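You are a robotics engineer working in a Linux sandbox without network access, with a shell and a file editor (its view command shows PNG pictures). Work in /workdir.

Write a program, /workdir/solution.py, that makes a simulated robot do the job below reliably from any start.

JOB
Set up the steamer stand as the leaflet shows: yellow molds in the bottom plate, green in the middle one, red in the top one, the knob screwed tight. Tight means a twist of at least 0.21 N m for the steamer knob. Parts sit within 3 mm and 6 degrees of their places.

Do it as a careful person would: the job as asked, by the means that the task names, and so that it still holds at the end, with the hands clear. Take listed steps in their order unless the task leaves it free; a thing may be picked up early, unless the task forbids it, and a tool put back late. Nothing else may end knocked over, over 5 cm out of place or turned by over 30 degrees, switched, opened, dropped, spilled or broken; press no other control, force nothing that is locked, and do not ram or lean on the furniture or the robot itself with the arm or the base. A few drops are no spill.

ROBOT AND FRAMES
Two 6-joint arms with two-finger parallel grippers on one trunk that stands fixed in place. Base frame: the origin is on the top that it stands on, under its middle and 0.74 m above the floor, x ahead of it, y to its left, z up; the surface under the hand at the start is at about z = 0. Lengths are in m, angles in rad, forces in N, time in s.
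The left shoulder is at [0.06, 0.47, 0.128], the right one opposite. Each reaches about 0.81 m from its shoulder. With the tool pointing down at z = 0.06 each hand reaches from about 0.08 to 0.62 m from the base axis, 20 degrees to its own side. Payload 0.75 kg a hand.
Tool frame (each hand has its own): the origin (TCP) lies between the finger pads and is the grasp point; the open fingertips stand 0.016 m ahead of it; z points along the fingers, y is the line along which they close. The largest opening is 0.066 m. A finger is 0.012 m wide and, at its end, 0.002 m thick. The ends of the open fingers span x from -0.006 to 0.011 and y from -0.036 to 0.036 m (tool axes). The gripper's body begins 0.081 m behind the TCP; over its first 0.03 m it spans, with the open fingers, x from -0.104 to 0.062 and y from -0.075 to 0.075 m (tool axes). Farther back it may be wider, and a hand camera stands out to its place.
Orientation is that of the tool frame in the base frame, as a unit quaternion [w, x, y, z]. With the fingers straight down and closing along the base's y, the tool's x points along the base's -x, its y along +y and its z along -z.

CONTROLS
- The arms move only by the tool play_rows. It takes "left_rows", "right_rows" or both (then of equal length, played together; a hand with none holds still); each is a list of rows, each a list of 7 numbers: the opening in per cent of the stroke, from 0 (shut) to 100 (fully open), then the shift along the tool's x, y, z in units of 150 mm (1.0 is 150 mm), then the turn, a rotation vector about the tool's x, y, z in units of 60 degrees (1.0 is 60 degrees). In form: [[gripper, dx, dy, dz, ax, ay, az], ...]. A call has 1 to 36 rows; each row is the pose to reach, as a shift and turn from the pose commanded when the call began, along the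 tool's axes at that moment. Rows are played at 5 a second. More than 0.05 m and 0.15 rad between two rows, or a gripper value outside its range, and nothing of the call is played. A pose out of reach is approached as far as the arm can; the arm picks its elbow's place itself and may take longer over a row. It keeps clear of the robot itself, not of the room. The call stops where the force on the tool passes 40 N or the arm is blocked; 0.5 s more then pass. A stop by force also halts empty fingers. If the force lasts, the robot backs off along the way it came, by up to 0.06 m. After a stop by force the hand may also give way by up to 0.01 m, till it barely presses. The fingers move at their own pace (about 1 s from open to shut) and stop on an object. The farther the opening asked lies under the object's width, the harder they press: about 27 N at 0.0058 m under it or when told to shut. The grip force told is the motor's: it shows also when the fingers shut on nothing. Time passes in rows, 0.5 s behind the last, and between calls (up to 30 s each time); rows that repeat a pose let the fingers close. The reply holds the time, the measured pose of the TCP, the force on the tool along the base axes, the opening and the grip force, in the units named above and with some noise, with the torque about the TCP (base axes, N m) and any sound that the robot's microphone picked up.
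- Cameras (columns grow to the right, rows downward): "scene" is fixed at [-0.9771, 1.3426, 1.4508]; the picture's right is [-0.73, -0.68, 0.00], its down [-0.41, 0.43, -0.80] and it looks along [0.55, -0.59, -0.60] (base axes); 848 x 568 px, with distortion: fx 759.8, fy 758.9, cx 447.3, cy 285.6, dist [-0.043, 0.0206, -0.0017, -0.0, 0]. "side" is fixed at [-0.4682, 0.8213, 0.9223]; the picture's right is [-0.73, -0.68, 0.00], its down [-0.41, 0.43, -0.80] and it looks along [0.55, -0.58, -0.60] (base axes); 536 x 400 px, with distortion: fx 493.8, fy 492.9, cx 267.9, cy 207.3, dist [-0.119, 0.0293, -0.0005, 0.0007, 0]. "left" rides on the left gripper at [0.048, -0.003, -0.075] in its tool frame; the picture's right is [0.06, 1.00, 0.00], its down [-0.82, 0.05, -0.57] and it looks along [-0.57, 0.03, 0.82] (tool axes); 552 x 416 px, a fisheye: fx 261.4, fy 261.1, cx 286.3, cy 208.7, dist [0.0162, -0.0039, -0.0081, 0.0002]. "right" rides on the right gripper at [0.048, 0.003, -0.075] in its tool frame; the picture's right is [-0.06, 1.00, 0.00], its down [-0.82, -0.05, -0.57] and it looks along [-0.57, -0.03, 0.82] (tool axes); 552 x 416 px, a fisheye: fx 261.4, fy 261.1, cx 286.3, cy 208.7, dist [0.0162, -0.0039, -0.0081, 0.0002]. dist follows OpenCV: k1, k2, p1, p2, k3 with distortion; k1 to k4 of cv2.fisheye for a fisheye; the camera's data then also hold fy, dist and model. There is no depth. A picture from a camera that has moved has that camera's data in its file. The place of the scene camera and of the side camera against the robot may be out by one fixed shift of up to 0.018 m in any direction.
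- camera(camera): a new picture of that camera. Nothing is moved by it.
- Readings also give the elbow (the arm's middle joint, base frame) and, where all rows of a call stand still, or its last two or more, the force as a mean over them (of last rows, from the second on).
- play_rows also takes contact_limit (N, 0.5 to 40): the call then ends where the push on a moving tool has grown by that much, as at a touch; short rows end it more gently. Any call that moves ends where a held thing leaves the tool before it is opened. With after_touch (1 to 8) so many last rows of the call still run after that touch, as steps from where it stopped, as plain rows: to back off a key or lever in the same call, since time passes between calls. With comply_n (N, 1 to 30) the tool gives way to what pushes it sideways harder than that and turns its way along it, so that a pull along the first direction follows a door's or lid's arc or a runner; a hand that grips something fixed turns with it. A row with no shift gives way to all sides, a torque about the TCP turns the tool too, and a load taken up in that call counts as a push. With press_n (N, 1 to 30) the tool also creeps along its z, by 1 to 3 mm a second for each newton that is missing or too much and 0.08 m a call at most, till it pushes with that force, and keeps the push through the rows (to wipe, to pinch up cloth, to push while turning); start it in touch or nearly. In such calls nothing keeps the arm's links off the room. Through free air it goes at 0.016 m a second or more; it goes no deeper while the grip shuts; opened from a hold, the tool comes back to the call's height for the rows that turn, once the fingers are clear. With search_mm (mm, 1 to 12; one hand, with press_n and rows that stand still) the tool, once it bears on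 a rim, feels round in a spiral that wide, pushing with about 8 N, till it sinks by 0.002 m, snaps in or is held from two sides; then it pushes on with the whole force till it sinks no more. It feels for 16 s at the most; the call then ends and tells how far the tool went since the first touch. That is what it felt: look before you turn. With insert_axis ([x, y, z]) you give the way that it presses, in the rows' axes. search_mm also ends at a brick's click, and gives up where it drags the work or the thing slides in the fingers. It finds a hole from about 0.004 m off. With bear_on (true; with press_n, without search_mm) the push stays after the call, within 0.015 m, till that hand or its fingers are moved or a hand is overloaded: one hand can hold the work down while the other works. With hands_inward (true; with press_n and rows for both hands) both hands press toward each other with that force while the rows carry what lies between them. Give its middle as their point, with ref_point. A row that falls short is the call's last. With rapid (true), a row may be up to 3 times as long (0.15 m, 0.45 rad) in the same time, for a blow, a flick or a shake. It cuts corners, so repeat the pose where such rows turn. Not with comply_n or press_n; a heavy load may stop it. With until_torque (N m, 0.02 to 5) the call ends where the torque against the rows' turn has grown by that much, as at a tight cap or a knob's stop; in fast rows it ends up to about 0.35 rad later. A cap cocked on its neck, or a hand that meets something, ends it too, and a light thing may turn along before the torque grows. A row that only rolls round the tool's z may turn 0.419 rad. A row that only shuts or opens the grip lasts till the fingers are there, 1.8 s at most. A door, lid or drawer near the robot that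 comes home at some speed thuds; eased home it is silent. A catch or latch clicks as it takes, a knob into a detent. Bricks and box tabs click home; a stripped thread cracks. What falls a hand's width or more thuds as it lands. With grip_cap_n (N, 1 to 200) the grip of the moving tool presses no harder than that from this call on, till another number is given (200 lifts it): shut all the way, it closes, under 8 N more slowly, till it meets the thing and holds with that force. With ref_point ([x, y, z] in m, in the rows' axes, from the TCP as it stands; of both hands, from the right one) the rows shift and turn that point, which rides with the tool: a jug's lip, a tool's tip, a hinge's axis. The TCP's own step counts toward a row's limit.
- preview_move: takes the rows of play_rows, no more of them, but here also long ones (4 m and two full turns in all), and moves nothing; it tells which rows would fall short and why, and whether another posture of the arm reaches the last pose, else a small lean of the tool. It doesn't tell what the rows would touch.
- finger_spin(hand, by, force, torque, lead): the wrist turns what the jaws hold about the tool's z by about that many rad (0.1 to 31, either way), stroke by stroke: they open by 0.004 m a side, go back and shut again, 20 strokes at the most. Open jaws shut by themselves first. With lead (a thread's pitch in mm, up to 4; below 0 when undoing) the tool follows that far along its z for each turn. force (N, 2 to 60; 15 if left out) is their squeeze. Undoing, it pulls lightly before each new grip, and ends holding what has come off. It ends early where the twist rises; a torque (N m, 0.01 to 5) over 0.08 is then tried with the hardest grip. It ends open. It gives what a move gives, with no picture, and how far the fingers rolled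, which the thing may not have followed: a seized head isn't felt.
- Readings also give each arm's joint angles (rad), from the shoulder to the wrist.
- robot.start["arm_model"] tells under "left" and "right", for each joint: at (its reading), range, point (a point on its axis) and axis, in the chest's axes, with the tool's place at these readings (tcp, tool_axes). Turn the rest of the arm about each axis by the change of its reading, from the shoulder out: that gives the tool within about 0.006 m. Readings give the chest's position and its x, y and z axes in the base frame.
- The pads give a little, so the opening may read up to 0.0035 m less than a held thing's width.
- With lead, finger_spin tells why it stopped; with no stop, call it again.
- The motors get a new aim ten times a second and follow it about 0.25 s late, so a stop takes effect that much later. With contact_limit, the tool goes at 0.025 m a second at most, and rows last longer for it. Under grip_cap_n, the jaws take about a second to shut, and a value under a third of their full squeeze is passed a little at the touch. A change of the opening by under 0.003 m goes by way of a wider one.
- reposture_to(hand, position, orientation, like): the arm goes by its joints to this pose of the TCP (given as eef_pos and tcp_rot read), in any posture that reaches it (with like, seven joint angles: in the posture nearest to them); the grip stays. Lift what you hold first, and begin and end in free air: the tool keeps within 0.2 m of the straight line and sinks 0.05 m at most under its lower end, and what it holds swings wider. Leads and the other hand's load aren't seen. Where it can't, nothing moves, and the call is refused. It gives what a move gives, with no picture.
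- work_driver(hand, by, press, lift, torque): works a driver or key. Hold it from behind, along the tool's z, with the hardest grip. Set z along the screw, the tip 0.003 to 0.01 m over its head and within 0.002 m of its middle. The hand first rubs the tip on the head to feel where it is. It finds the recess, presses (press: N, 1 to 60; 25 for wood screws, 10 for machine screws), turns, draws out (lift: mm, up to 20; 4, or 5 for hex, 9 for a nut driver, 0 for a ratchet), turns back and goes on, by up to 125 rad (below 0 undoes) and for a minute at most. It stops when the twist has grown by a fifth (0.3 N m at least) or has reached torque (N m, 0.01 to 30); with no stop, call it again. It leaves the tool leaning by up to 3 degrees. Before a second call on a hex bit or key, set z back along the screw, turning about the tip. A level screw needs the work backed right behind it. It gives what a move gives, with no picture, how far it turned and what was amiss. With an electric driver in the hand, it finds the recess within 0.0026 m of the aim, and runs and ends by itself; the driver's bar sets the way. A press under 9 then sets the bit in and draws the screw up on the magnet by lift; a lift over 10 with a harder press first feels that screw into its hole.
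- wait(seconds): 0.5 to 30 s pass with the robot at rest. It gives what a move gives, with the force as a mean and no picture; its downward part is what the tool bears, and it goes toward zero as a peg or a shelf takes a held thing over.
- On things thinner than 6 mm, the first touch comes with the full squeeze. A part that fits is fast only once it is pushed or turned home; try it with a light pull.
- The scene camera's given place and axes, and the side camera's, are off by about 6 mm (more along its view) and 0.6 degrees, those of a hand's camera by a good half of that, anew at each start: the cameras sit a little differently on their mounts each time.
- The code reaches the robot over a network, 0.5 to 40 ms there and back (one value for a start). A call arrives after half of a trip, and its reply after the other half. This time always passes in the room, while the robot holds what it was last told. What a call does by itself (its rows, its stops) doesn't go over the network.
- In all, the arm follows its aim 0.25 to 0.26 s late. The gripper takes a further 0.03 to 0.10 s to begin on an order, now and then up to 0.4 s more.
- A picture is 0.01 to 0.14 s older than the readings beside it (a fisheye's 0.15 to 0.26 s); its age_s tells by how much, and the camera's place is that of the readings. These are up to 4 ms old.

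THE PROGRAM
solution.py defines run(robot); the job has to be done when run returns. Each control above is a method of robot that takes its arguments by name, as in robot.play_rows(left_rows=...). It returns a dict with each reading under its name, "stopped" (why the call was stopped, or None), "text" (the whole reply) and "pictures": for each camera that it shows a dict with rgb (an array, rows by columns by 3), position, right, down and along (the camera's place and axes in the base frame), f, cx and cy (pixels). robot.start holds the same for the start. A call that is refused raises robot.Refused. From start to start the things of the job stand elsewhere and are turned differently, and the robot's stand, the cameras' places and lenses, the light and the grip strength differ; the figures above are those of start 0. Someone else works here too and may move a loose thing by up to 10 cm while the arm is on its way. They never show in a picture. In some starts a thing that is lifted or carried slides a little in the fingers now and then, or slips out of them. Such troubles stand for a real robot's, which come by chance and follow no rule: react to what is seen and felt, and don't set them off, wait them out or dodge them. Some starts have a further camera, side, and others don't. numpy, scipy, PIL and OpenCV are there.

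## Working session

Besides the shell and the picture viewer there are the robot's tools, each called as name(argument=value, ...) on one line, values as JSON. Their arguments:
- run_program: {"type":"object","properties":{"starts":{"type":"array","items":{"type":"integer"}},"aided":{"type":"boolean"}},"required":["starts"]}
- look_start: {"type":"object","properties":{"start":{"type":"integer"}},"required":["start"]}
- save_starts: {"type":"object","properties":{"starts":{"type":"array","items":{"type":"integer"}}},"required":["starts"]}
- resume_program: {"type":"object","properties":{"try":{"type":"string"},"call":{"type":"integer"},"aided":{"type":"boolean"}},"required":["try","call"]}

Start 0 reads:
t: 0.0
left_eef_pos: [0.3289, 0.1273, 0.2168]
left_tcp_rot: [-0.007, 0.003, 1.0, 0.009]
left_force: [-0.3, 0.6, -0.5]
left_moment: [-0.03, -0.01, -0.01]
left_opening: 0.0661
left_grip_force: 0.1
left_joint angles: [0.906, 0.283, 0.0, 1.232, 0.002, 1.651, 0.899]
left_elbow: [0.147, 0.359, 0.4]
right_eef_pos: [0.3688, -0.1942, 0.2178]
right_tcp_rot: [-0.007, -0.004, 1.0, -0.007]
right_force: [0.9, -0.3, 0.1]
right_moment: [-0.01, -0.06, -0.01]
right_opening: 0.0661
right_grip_force: 0.0
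right_joint angles: [0.73, 0.201, 0.0, 1.346, 0.0, 1.616, 0.723]
right_elbow: [0.1482, -0.3909, 0.41]
chest position: [0.0, -0.0001, 0.1279]
chest axes: [[1.0, 0.0, 0.0], [0.0, 1.0, 0.0], [0.0, 0.0, 1.0]]
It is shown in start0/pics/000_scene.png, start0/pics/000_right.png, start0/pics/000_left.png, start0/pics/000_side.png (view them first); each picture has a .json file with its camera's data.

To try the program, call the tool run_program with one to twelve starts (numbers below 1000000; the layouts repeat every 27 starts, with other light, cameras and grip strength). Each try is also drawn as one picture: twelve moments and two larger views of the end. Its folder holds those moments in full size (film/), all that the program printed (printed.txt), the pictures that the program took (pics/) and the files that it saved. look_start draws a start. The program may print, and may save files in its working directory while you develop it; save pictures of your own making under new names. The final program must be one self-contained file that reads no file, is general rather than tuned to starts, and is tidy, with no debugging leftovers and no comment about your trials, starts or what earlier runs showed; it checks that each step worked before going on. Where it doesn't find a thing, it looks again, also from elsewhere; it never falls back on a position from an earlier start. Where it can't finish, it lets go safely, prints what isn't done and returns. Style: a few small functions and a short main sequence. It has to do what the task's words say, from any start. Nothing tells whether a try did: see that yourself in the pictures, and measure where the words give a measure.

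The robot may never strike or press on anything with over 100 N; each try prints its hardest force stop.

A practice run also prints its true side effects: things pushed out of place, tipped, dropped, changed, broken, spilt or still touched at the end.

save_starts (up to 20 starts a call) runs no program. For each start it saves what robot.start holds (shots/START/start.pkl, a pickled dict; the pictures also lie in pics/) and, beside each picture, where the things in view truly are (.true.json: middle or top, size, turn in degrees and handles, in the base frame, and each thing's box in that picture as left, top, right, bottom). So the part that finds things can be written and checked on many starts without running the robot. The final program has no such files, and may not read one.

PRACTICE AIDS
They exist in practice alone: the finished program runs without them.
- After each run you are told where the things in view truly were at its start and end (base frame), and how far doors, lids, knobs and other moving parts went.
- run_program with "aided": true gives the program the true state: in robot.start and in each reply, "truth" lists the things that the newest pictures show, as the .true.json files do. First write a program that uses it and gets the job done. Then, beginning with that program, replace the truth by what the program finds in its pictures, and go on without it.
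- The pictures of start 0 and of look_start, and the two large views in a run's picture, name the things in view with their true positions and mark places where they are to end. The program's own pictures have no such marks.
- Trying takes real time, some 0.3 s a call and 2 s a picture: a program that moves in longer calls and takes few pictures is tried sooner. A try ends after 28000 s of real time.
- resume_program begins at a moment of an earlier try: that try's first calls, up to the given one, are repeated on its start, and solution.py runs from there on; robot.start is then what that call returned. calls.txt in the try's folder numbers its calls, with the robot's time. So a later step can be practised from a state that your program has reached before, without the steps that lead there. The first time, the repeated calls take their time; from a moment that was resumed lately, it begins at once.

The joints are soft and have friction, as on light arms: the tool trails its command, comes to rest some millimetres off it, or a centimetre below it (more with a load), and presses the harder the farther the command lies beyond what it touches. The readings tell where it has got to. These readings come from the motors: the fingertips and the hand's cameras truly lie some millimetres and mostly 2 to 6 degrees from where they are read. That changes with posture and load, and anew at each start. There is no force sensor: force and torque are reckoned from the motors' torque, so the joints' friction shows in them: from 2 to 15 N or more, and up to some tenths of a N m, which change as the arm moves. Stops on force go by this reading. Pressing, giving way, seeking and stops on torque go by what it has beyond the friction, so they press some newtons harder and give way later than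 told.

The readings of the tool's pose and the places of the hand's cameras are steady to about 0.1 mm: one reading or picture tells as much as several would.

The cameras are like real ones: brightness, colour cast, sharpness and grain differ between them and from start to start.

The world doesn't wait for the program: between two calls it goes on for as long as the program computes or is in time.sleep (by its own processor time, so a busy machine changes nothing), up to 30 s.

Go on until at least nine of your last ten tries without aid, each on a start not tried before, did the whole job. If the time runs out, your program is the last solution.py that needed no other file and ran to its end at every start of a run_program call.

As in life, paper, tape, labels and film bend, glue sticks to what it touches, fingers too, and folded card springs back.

```bash
cd /workdir; ls -laR . | head -50; cat start0/pics/*.json; nproc; python3 -c "import cv2, scipy, numpy; print(cv2.__version__, scipy.__version__, numpy.__version__)"
```

```text
.:
total 16
drwxr-xr-x  4 agent agent 4096 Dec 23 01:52 .
drwxr-xr-x 22 root  root  4096 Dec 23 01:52 ..
drwxr-xr-x  2 agent agent 4096 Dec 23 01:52 pics
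drwxr-xr-x  3 agent agent 4096 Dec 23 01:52 start0

./pics:
total 8
drwxr-xr-x 2 agent agent 4096 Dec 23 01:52 .
drwxr-xr-x 4 agent agent 4096 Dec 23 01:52 ..

./start0:
total 12
drwxr-xr-x 3 agent agent 4096 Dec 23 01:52 .
drwxr-xr-x 4 agent agent 4096 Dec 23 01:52 ..
drwxr-xr-x 2 agent agent 4096 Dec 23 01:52 pics

./start0/pics:
total 1772
drwxr-xr-x 2 agent agent   4096 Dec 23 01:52 .
drwxr-xr-x 3 agent agent   4096 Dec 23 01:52 ..
-rw-r--r-- 1 agent agent    275 Jan  1  1970 000_left.json
-rw-r--r-- 1 agent agent 324660 Jan  1  1970 000_left.png
-rw-r--r-- 1 agent agent    274 Jan  1  1970 000_right.json
-rw-r--r-- 1 agent agent 353898 Jan  1  1970 000_right.png
-rw-r--r-- 1 agent agent    276 Jan  1  1970 000_scene.json
-rw-r--r-- 1 agent agent 776861 Jan  1  1970 000_scene.png
-rw-r--r-- 1 agent agent    278 Jan  1  1970 000_side.json
-rw-r--r-- 1 agent agent 327521 Jan  1  1970 000_side.png
{"position": [0.2818, 0.1228, 0.2923], "right": [-0.0546, 0.9983, 0.0176], "down": [0.8249, 0.0351, 0.5643], "along": [0.5627, 0.0453, -0.8254], "f": 261.4, "cx": 286.3, "cy": 208.7, "fy": 261.1, "dist": [0.0162, -0.0039, -0.0081, 0.0002], "model": "fisheye", "age_s": 0.234}{"position": [0.3212, -0.191, 0.2935], "right": [0.0528, 0.9985, -0.0151], "down": [0.8249, -0.035, 0.5642], "along": [0.5629, -0.0422, -0.8255], "f": 261.4, "cx": 286.3, "cy": 208.7, "fy": 261.1, "dist": [0.0162, -0.0039, -0.0081, 0.0002], "model": "fisheye", "age_s": 0.2}{"position": [-0.9771, 1.3426, 1.4508], "right": [-0.7289, -0.6846, 0.0], "down": [-0.4081, 0.4345, -0.8029], "along": [0.5497, -0.5853, -0.5961], "f": 759.8, "cx": 447.3, "cy": 285.6, "fy": 758.9, "dist": [-0.043, 0.0206, -0.0017, -0.0, 0], "model": "radial", "age_s": 0.032}{"position": [-0.4682, 0.8213, 0.9223], "right": [-0.7286, -0.6849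, 0.0], "down": [-0.4088, 0.4349, -0.8024], "along": [0.5495, -0.5846, -0.5968], "f": 493.8, "cx": 267.9, "cy": 207.3, "fy": 492.9, "dist": [-0.119, 0.0293, -0.0005, 0.0007, 0], "model": "radial", "age_s": 0.039}2
4.12.0 1.16.1 2.3.5
```

View /workdir/start0/pics/000_scene.png

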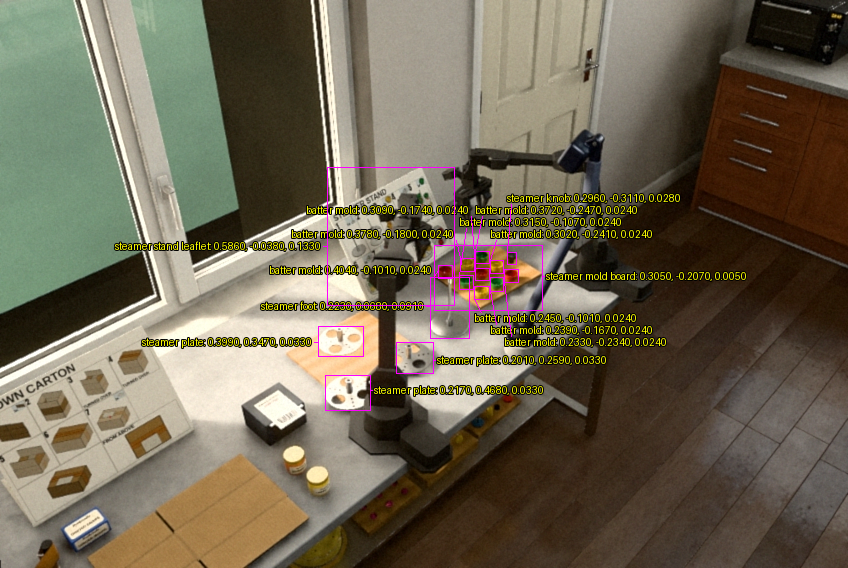

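View /workdir/start0/pics/000_right.png

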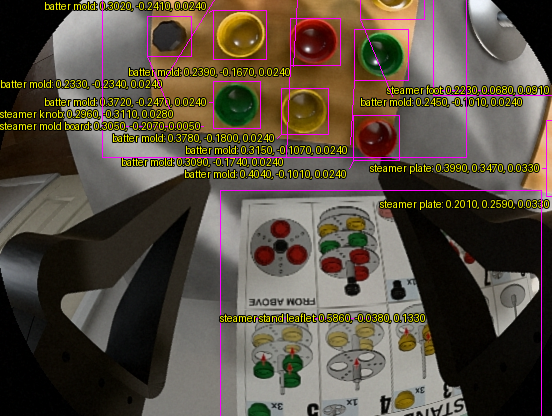

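View /workdir/start0/pics/000_left.png

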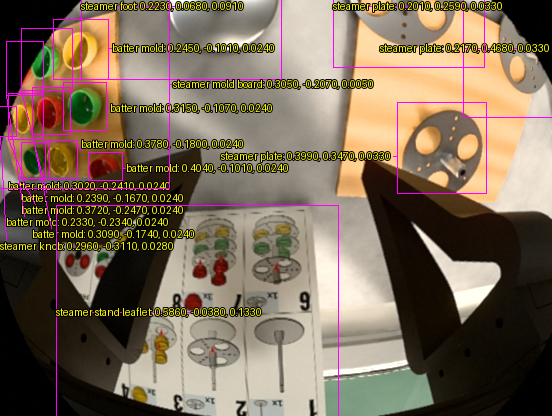

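View /workdir/start0/pics/000_side.png

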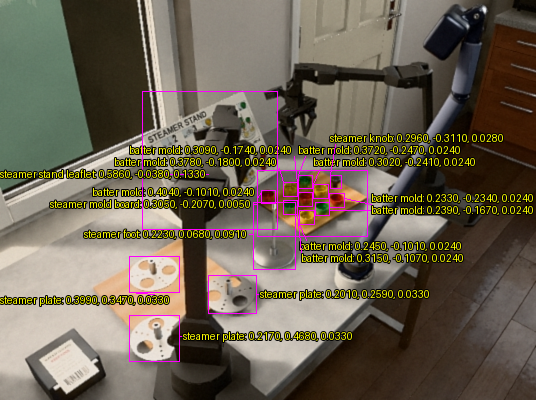

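save_starts(starts=[0,1,2,3,4,5,6,7,8,9,10,11,12,13,14,15,16,17,18,19])

```text
shots/0: start.pkl, pics/000_scene.true.json, pics/000_right.true.json, pics/000_left.true.json, pics/000_side.true.json
shots/1: start.pkl, pics/000_scene.true.json, pics/000_right.true.json, pics/000_left.true.json, pics/000_side.true.json
shots/2: start.pkl, pics/000_scene.true.json, pics/000_right.true.json, pics/000_left.true.json, pics/000_side.true.json
shots/3: start.pkl, pics/000_scene.true.json, pics/000_right.true.json, pics/000_left.true.json, pics/000_side.true.json
shots/4: start.pkl, pics/000_scene.true.json, pics/000_right.true.json, pics/000_left.true.json, pics/000_side.true.json
shots/5: start.pkl, pics/000_scene.true.json, pics/000_right.true.json, pics/000_left.true.json, pics/000_side.true.json
shots/6: start.pkl, pics/000_scene.true.json, pics/000_right.true.json, pics/000_left.true.json, pics/000_side.true.json
shots/7: start.pkl, pics/000_scene.true.json, pics/000_right.true.json, pics/000_left.true.json, pics/000_side.true.json
shots/8: start.pkl, pics/000_scene.true.json, pics/000_right.true.json, pics/000_left.true.json, pics/000_side.true.json
shots/9: start.pkl, pics/000_scene.true.json, pics/000_right.true.json, pics/000_left.true.json, pics/000_side.true.json
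shots/10: start.pkl, pics/000_scene.true.json, pics/000_right.true.json, pics/000_left.true.json, pics/000_side.true.json
shots/11: start.pkl, pics/000_scene.true.json, pics/000_right.true.json, pics/000_left.true.json, pics/000_side.true.json
shots/12: start.pkl, pics/000_scene.true.json, pics/000_right.true.json, pics/000_left.true.json, pics/000_side.true.json
shots/13: start.pkl, pics/000_scene.true.json, pics/000_right.true.json, pics/000_left.true.json, pics/000_side.true.json
shots/14: start.pkl, pics/000_scene.true.json, pics/000_right.true.json, pics/000_left.true.json, pics/000_side.true.json
shots/15: start.pkl, pics/000_scene.true.json, pics/000_right.true.json, pics/000_left.true.json, pics/000_side.true.json
shots/16: start.pkl, pics/000_scene.true.json, pics/000_right.true.json, pics/000_left.true.json, pics/000_side.true.json
shots/17: start.pkl, pics/000_scene.true.json, pics/000_right.true.json, pics/000_left.true.json, pics/000_side.true.json
shots/18: start.pkl, pics/000_scene.true.json, pics/000_right.true.json, pics/000_left.true.json, pics/000_side.true.json
shots/19: start.pkl, pics/000_scene.true.json, pics/000_right.true.json, pics/000_left.true.json, pics/000_side.true.json
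```

save_starts(starts=[20,21,22,23,24,25,26,27,28,29,30,31,32,33,34,35,36,37,38,39])

```text
shots/20: start.pkl, pics/000_scene.true.json, pics/000_right.true.json, pics/000_left.true.json, pics/000_side.true.json
shots/21: start.pkl, pics/000_scene.true.json, pics/000_right.true.json, pics/000_left.true.json, pics/000_side.true.json
shots/22: start.pkl, pics/000_scene.true.json, pics/000_right.true.json, pics/000_left.true.json, pics/000_side.true.json
shots/23: start.pkl, pics/000_scene.true.json, pics/000_right.true.json, pics/000_left.true.json, pics/000_side.true.json
shots/24: start.pkl, pics/000_scene.true.json, pics/000_right.true.json, pics/000_left.true.json, pics/000_side.true.json
shots/25: start.pkl, pics/000_scene.true.json, pics/000_right.true.json, pics/000_left.true.json, pics/000_side.true.json
shots/26: start.pkl, pics/000_scene.true.json, pics/000_right.true.json, pics/000_left.true.json, pics/000_side.true.json
shots/27: start.pkl, pics/000_scene.true.json, pics/000_right.true.json, pics/000_left.true.json, pics/000_side.true.json
shots/28: start.pkl, pics/000_scene.true.json, pics/000_right.true.json, pics/000_left.true.json, pics/000_side.true.json
shots/29: start.pkl, pics/000_scene.true.json, pics/000_right.true.json, pics/000_left.true.json, pics/000_side.true.json
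shots/30: start.pkl, pics/000_scene.true.json, pics/000_right.true.json, pics/000_left.true.json, pics/000_side.true.json
shots/31: start.pkl, pics/000_scene.true.json, pics/000_right.true.json, pics/000_left.true.json, pics/000_side.true.json
shots/32: start.pkl, pics/000_scene.true.json, pics/000_right.true.json, pics/000_left.true.json, pics/000_side.true.json
shots/33: start.pkl, pics/000_scene.true.json, pics/000_right.true.json, pics/000_left.true.json, pics/000_side.true.json
shots/34: start.pkl, pics/000_scene.true.json, pics/000_right.true.json, pics/000_left.true.json, pics/000_side.true.json
shots/35: start.pkl, pics/000_scene.true.json, pics/000_right.true.json, pics/000_left.true.json, pics/000_side.true.json
shots/36: start.pkl, pics/000_scene.true.json, pics/000_right.true.json, pics/000_left.true.json, pics/000_side.true.json
shots/37: start.pkl, pics/000_scene.true.json, pics/000_right.true.json, pics/000_left.true.json, pics/000_side.true.json
shots/38: start.pkl, pics/000_scene.true.json, pics/000_right.true.json, pics/000_left.true.json, pics/000_side.true.json
shots/39: start.pkl, pics/000_scene.true.json, pics/000_right.true.json, pics/000_left.true.json, pics/000_side.true.json
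```

```bash
cd /workdir; ls shots/0 shots/0/pics; cat shots/0/pics/000_scene.true.json; echo; python3 -c "
import pickle
s=pickle.load(open('shots/0/start.pkl','rb'))
for k,v in s.items():
    if k=='pictures':
        for c,p in v.items(): print(c,{a:(b if a!='rgb' else b.shape) for a,b in p.items()})
    else: print(k,':',v)
"
```

```text
shots/0:
pics
start.pkl

shots/0/pics:
000_left.json
000_left.png
000_left.true.json
000_right.json
000_right.png
000_right.true.json
000_scene.json
000_scene.png
000_scene.true.json
000_side.json
000_side.png
000_side.true.json
{"time_s": 0.0, "things": [{"name": "steamer foot", "centre": [0.223, 0.068, 0.091], "size": [0.116, 0.116, 0.181], "yaw": 30.0, "tilt": 0, "foot_top_z": [0.0, 0.181], "box": [430, 277, 469, 338]}, {"name": "steamer plate", "centre": [0.217, 0.468, 0.033], "size": [0.132, 0.132, 0.045], "yaw": -179.0, "tilt": 0, "foot_top_z": [0.01, 0.055], "box": [325, 375, 370, 410]}, {"name": "batter mold", "centre": [0.245, -0.101, 0.024], "size": [0.044, 0.042, 0.027], "yaw": -95.0, "tilt": 0, "foot_top_z": [0.01, 0.037], "box": [474, 286, 489, 299]}, {"name": "batter mold", "centre": [0.302, -0.241, 0.024], "size": [0.044, 0.042, 0.027], "yaw": -95.0, "tilt": 0, "foot_top_z": [0.01, 0.037], "box": [490, 260, 503, 273]}, {"name": "batter mold", "centre": [0.378, -0.18, 0.024], "size": [0.044, 0.042, 0.027], "yaw": -95.0, "tilt": 0, "foot_top_z": [0.01, 0.037], "box": [460, 258, 474, 271]}, {"name": "steamer plate", "centre": [0.201, 0.259, 0.033], "size": [0.132, 0.132, 0.045], "yaw": 29.0, "tilt": 0, "foot_top_z": [0.01, 0.055], "box": [396, 342, 433, 373]}, {"name": "batter mold", "centre": [0.239, -0.167, 0.024], "size": [0.044, 0.042, 0.027], "yaw": -95.0, "tilt": 0, "foot_top_z": [0.01, 0.037], "box": [490, 277, 503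, 291]}, {"name": "batter mold", "centre": [0.315, -0.107, 0.024], "size": [0.044, 0.042, 0.027], "yaw": -95.0, "tilt": 0, "foot_top_z": [0.01, 0.037], "box": [459, 275, 473, 289]}, {"name": "batter mold", "centre": [0.372, -0.247, 0.024], "size": [0.044, 0.042, 0.027], "yaw": -95.0, "tilt": 0, "foot_top_z": [0.01, 0.037], "box": [475, 251, 489, 263]}, {"name": "steamer plate", "centre": [0.399, 0.347, 0.033], "size": [0.132, 0.132, 0.045], "yaw": -32.0, "tilt": 0, "foot_top_z": [0.01, 0.055], "box": [318, 326, 363, 356]}, {"name": "batter mold", "centre": [0.233, -0.234, 0.024], "size": [0.044, 0.042, 0.027], "yaw": -95.0, "tilt": 0, "foot_top_z": [0.01, 0.037], "box": [504, 269, 518, 282]}, {"name": "batter mold", "centre": [0.309, -0.174, 0.024], "size": [0.044, 0.042, 0.027], "yaw": -95.0, "tilt": 0, "foot_top_z": [0.01, 0.037], "box": [475, 268, 489, 280]}, {"name": "batter mold", "centre": [0.404, -0.101, 0.024], "size": [0.044, 0.042, 0.027], "yaw": -109.0, "tilt": 0, "foot_top_z": [0.01, 0.037], "box": [438, 265, 452, 278]}, {"name": "steamer knob", "centre": [0.296, -0.311, 0.028], "size": [0.033, 0.032, 0.035], "yaw": -95.0, "tilt": 0, "foot_top_z": [0.01, 0.045], "box": [507, 252, 516, 264]}, {"name": "steamer mold board", "centre": [0.305, -0.207, 0.005], "size": [0.28, 0.22, 0.01], "yaw": -95.0, "tilt": 0, "foot_top_z": [0.0, 0.01], "box": [434, 245, 542, 310]}, {"name": "steamer stand leaflet", "centre": [0.586, -0.038, 0.133], "size": [0.42, 0.193, 0.265], "yaw": -87.0, "tilt": 0, "foot_top_z": [0.0, 0.265], "box": [327, 167, 454, 305]}]}
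stopped : None
text : t: 0.0
left_eef_pos: [0.3289, 0.1273, 0.2168]
left_tcp_rot: [-0.007, 0.003, 1.0, 0.009]
left_force: [-0.3, 0.6, -0.5]
left_moment: [-0.03, -0.01, -0.01]
left_opening: 0.0661
left_grip_force: 0.1
left_joint angles: [0.906, 0.283, 0.0, 1.232, 0.002, 1.651, 0.899]
left_elbow: [0.147, 0.359, 0.4]
right_eef_pos: [0.3688, -0.1942, 0.2178]
right_tcp_rot: [-0.007, -0.004, 1.0, -0.007]
right_force: [0.9, -0.3, 0.1]
right_moment: [-0.01, -0.06, -0.01]
right_opening: 0.0661
right_grip_force: 0.0
right_joint angles: [0.73, 0.201, 0.0, 1.346, 0.0, 1.616, 0.723]
right_elbow: [0.1482, -0.3909, 0.41]
chest position: [0.0, -0.0001, 0.1279]
chest axes: [[1.0, 0.0, 0.0], [0.0, 1.0, 0.0], [0.0, 0.0, 1.0]]
t : 0.0
left_eef_pos : [0.3289, 0.1273, 0.2168]
left_tcp_rot : [-0.007, 0.003, 1.0, 0.009]
left_force : [-0.3, 0.6, -0.5]
left_moment : [-0.03, -0.01, -0.01]
left_opening : 0.0661
left_grip_force : 0.1
left_joint angles : [0.906, 0.283, 0.0, 1.232, 0.002, 1.651, 0.899]
left_elbow : [0.147, 0.359, 0.4]
right_eef_pos : [0.3688, -0.1942, 0.2178]
right_tcp_rot : [-0.007, -0.004, 1.0, -0.007]
right_force : [0.9, -0.3, 0.1]
right_moment : [-0.01, -0.06, -0.01]
right_opening : 0.0661
right_grip_force : 0.0
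right_joint angles : [0.73, 0.201, 0.0, 1.346, 0.0, 1.616, 0.723]
right_elbow : [0.1482, -0.3909, 0.41]
chest position : [0.0, -0.0001, 0.1279]
chest axes : [[1.0, 0.0, 0.0], [0.0, 1.0, 0.0], [0.0, 0.0, 1.0]]
scene {'position': array([-0.9771,  1.3426,  1.4508]), 'right': array([-0.7289, -0.6846,  0.    ]), 'down': array([-0.4081,  0.4345, -0.8029]), 'along': array([ 0.5497, -0.5853, -0.5961]), 'f': 759.8, 'cx': 447.3, 'cy': 285.6, 'fy': 758.9, 'dist': array([-0.043 ,  0.0206, -0.0017, -0.    ,  0.    ]), 'model': 'radial', 'age_s': 0.032, 'rgb': (568, 848, 3)}
right {'position': array([ 0.3212, -0.191 ,  0.2935]), 'right': array([ 0.0528,  0.9985, -0.0151]), 'down': array([ 0.8249, -0.035 ,  0.5642]), 'along': array([ 0.5629, -0.0422, -0.8255]), 'f': 261.4, 'cx': 286.3, 'cy': 208.7, 'fy': 261.1, 'dist': array([ 0.0162, -0.0039, -0.0081,  0.0002]), 'model': 'fisheye', 'age_s': 0.2, 'rgb': (416, 552, 3)}
left {'position': array([0.2818, 0.1228, 0.2923]), 'right': array([-0.0546,  0.9983,  0.0176]), 'down': array([0.8249, 0.0351, 0.5643]), 'along': array([ 0.5627,  0.0453, -0.8254]), 'f': 261.4, 'cx': 286.3, 'cy': 208.7, 'fy': 261.1, 'dist': array([ 0.0162, -0.0039, -0.0081,  0.0002]), 'model': 'fisheye', 'age_s': 0.234, 'rgb': (416, 552, 3)}
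side {'position': array([-0.4682,  0.8213,  0.9223]), 'right': array([-0.7286, -0.6849,  0.    ]), 'down': array([-0.4088,  0.4349, -0.8024]), 'along': array([ 0.5495, -0.5846, -0.5968]), 'f': 493.8, 'cx': 267.9, 'cy': 207.3, 'fy': 492.9, 'dist': array([-0.119 ,  0.0293, -0.0005,  0.0007,  0.    ]), 'model': 'radial', 'age_s': 0.039, 'rgb': (400, 536, 3)}
arm_model : {'left': {'at': [0.90495, 0.28222, 0.0, 1.23238, 0.00105, 1.65021, 0.89937], 'range': [[-3.05433, 3.05433], [-1.81514, 1.22173], [0.0, 0.0], [0.03491, 3.10669], [-3.05433, 3.05433], [-1.8326, 2.19911], [-3.05433, 3.05433]], 'point': [[0.06, 0.47, -0.048], [0.06, 0.47, 0.0], [0.06, 0.47, 0.0], [0.1469, 0.3593, 0.2716], [0.2703, 0.2023, 0.2828], [0.3319, 0.1238, 0.2885], [0.3304, 0.1256, 0.1837]], 'axis': [[0.0, 0.0, -1.0], [0.7864, 0.6177, 0.0], [0.0, 0.0, 0.0], [0.7864, 0.6177, 0.0], [-0.6167, 0.7852, -0.0562], [0.7864, 0.6177, -0.001], [0.0151, -0.0176, 0.9997]], 'slides': [False, False, False, False, False, False, False], 'tcp': [0.329, 0.1273, 0.0888], 'tool_axes': [[-0.9999, 0.0048, 0.0144], [0.0051, 0.9998, 0.0175], [-0.0143, 0.0176, -0.9997]]}, 'right': {'at': [0.72972, 0.20019, 0.0, 1.34617, -0.00035, 1.61548, 0.72204], 'range': [[-3.05433, 3.05433], [-1.81514, 1.22173], [0.0, 0.0], [0.03491, 3.10669], [-3.05433, 3.05433], [-1.8326, 2.19911], [-3.05433, 3.05433]], 'point': [[0.06, -0.47, -0.048], [0.06, -0.47, 0.0], [0.06, -0.47, 0.0], [0.148, -0.3913, 0.2822], [0.297, -0.258, 0.2871], [0.3715, -0.1914, 0.2895], [0.3699, -0.1928, 0.1848]], 'axis': [[0.0, 0.0, 1.0], [-0.6667, 0.7453, 0.0], [0.0, 0.0, 0.0], [-0.6667, 0.7453, 0.0], [0.7451, 0.6665, 0.0245], [-0.6667, 0.7453, -0.0003], [-0.0149, -0.0137, -0.9998]], 'slides': [False, False, False, False, False, False, False], 'tcp': [0.3686, -0.1941, 0.0898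], 'tool_axes': [[-0.9999, -0.0069, 0.0142], [-0.0071, 0.9999, -0.0136], [-0.0141, -0.0137, -0.9998]]}}
```

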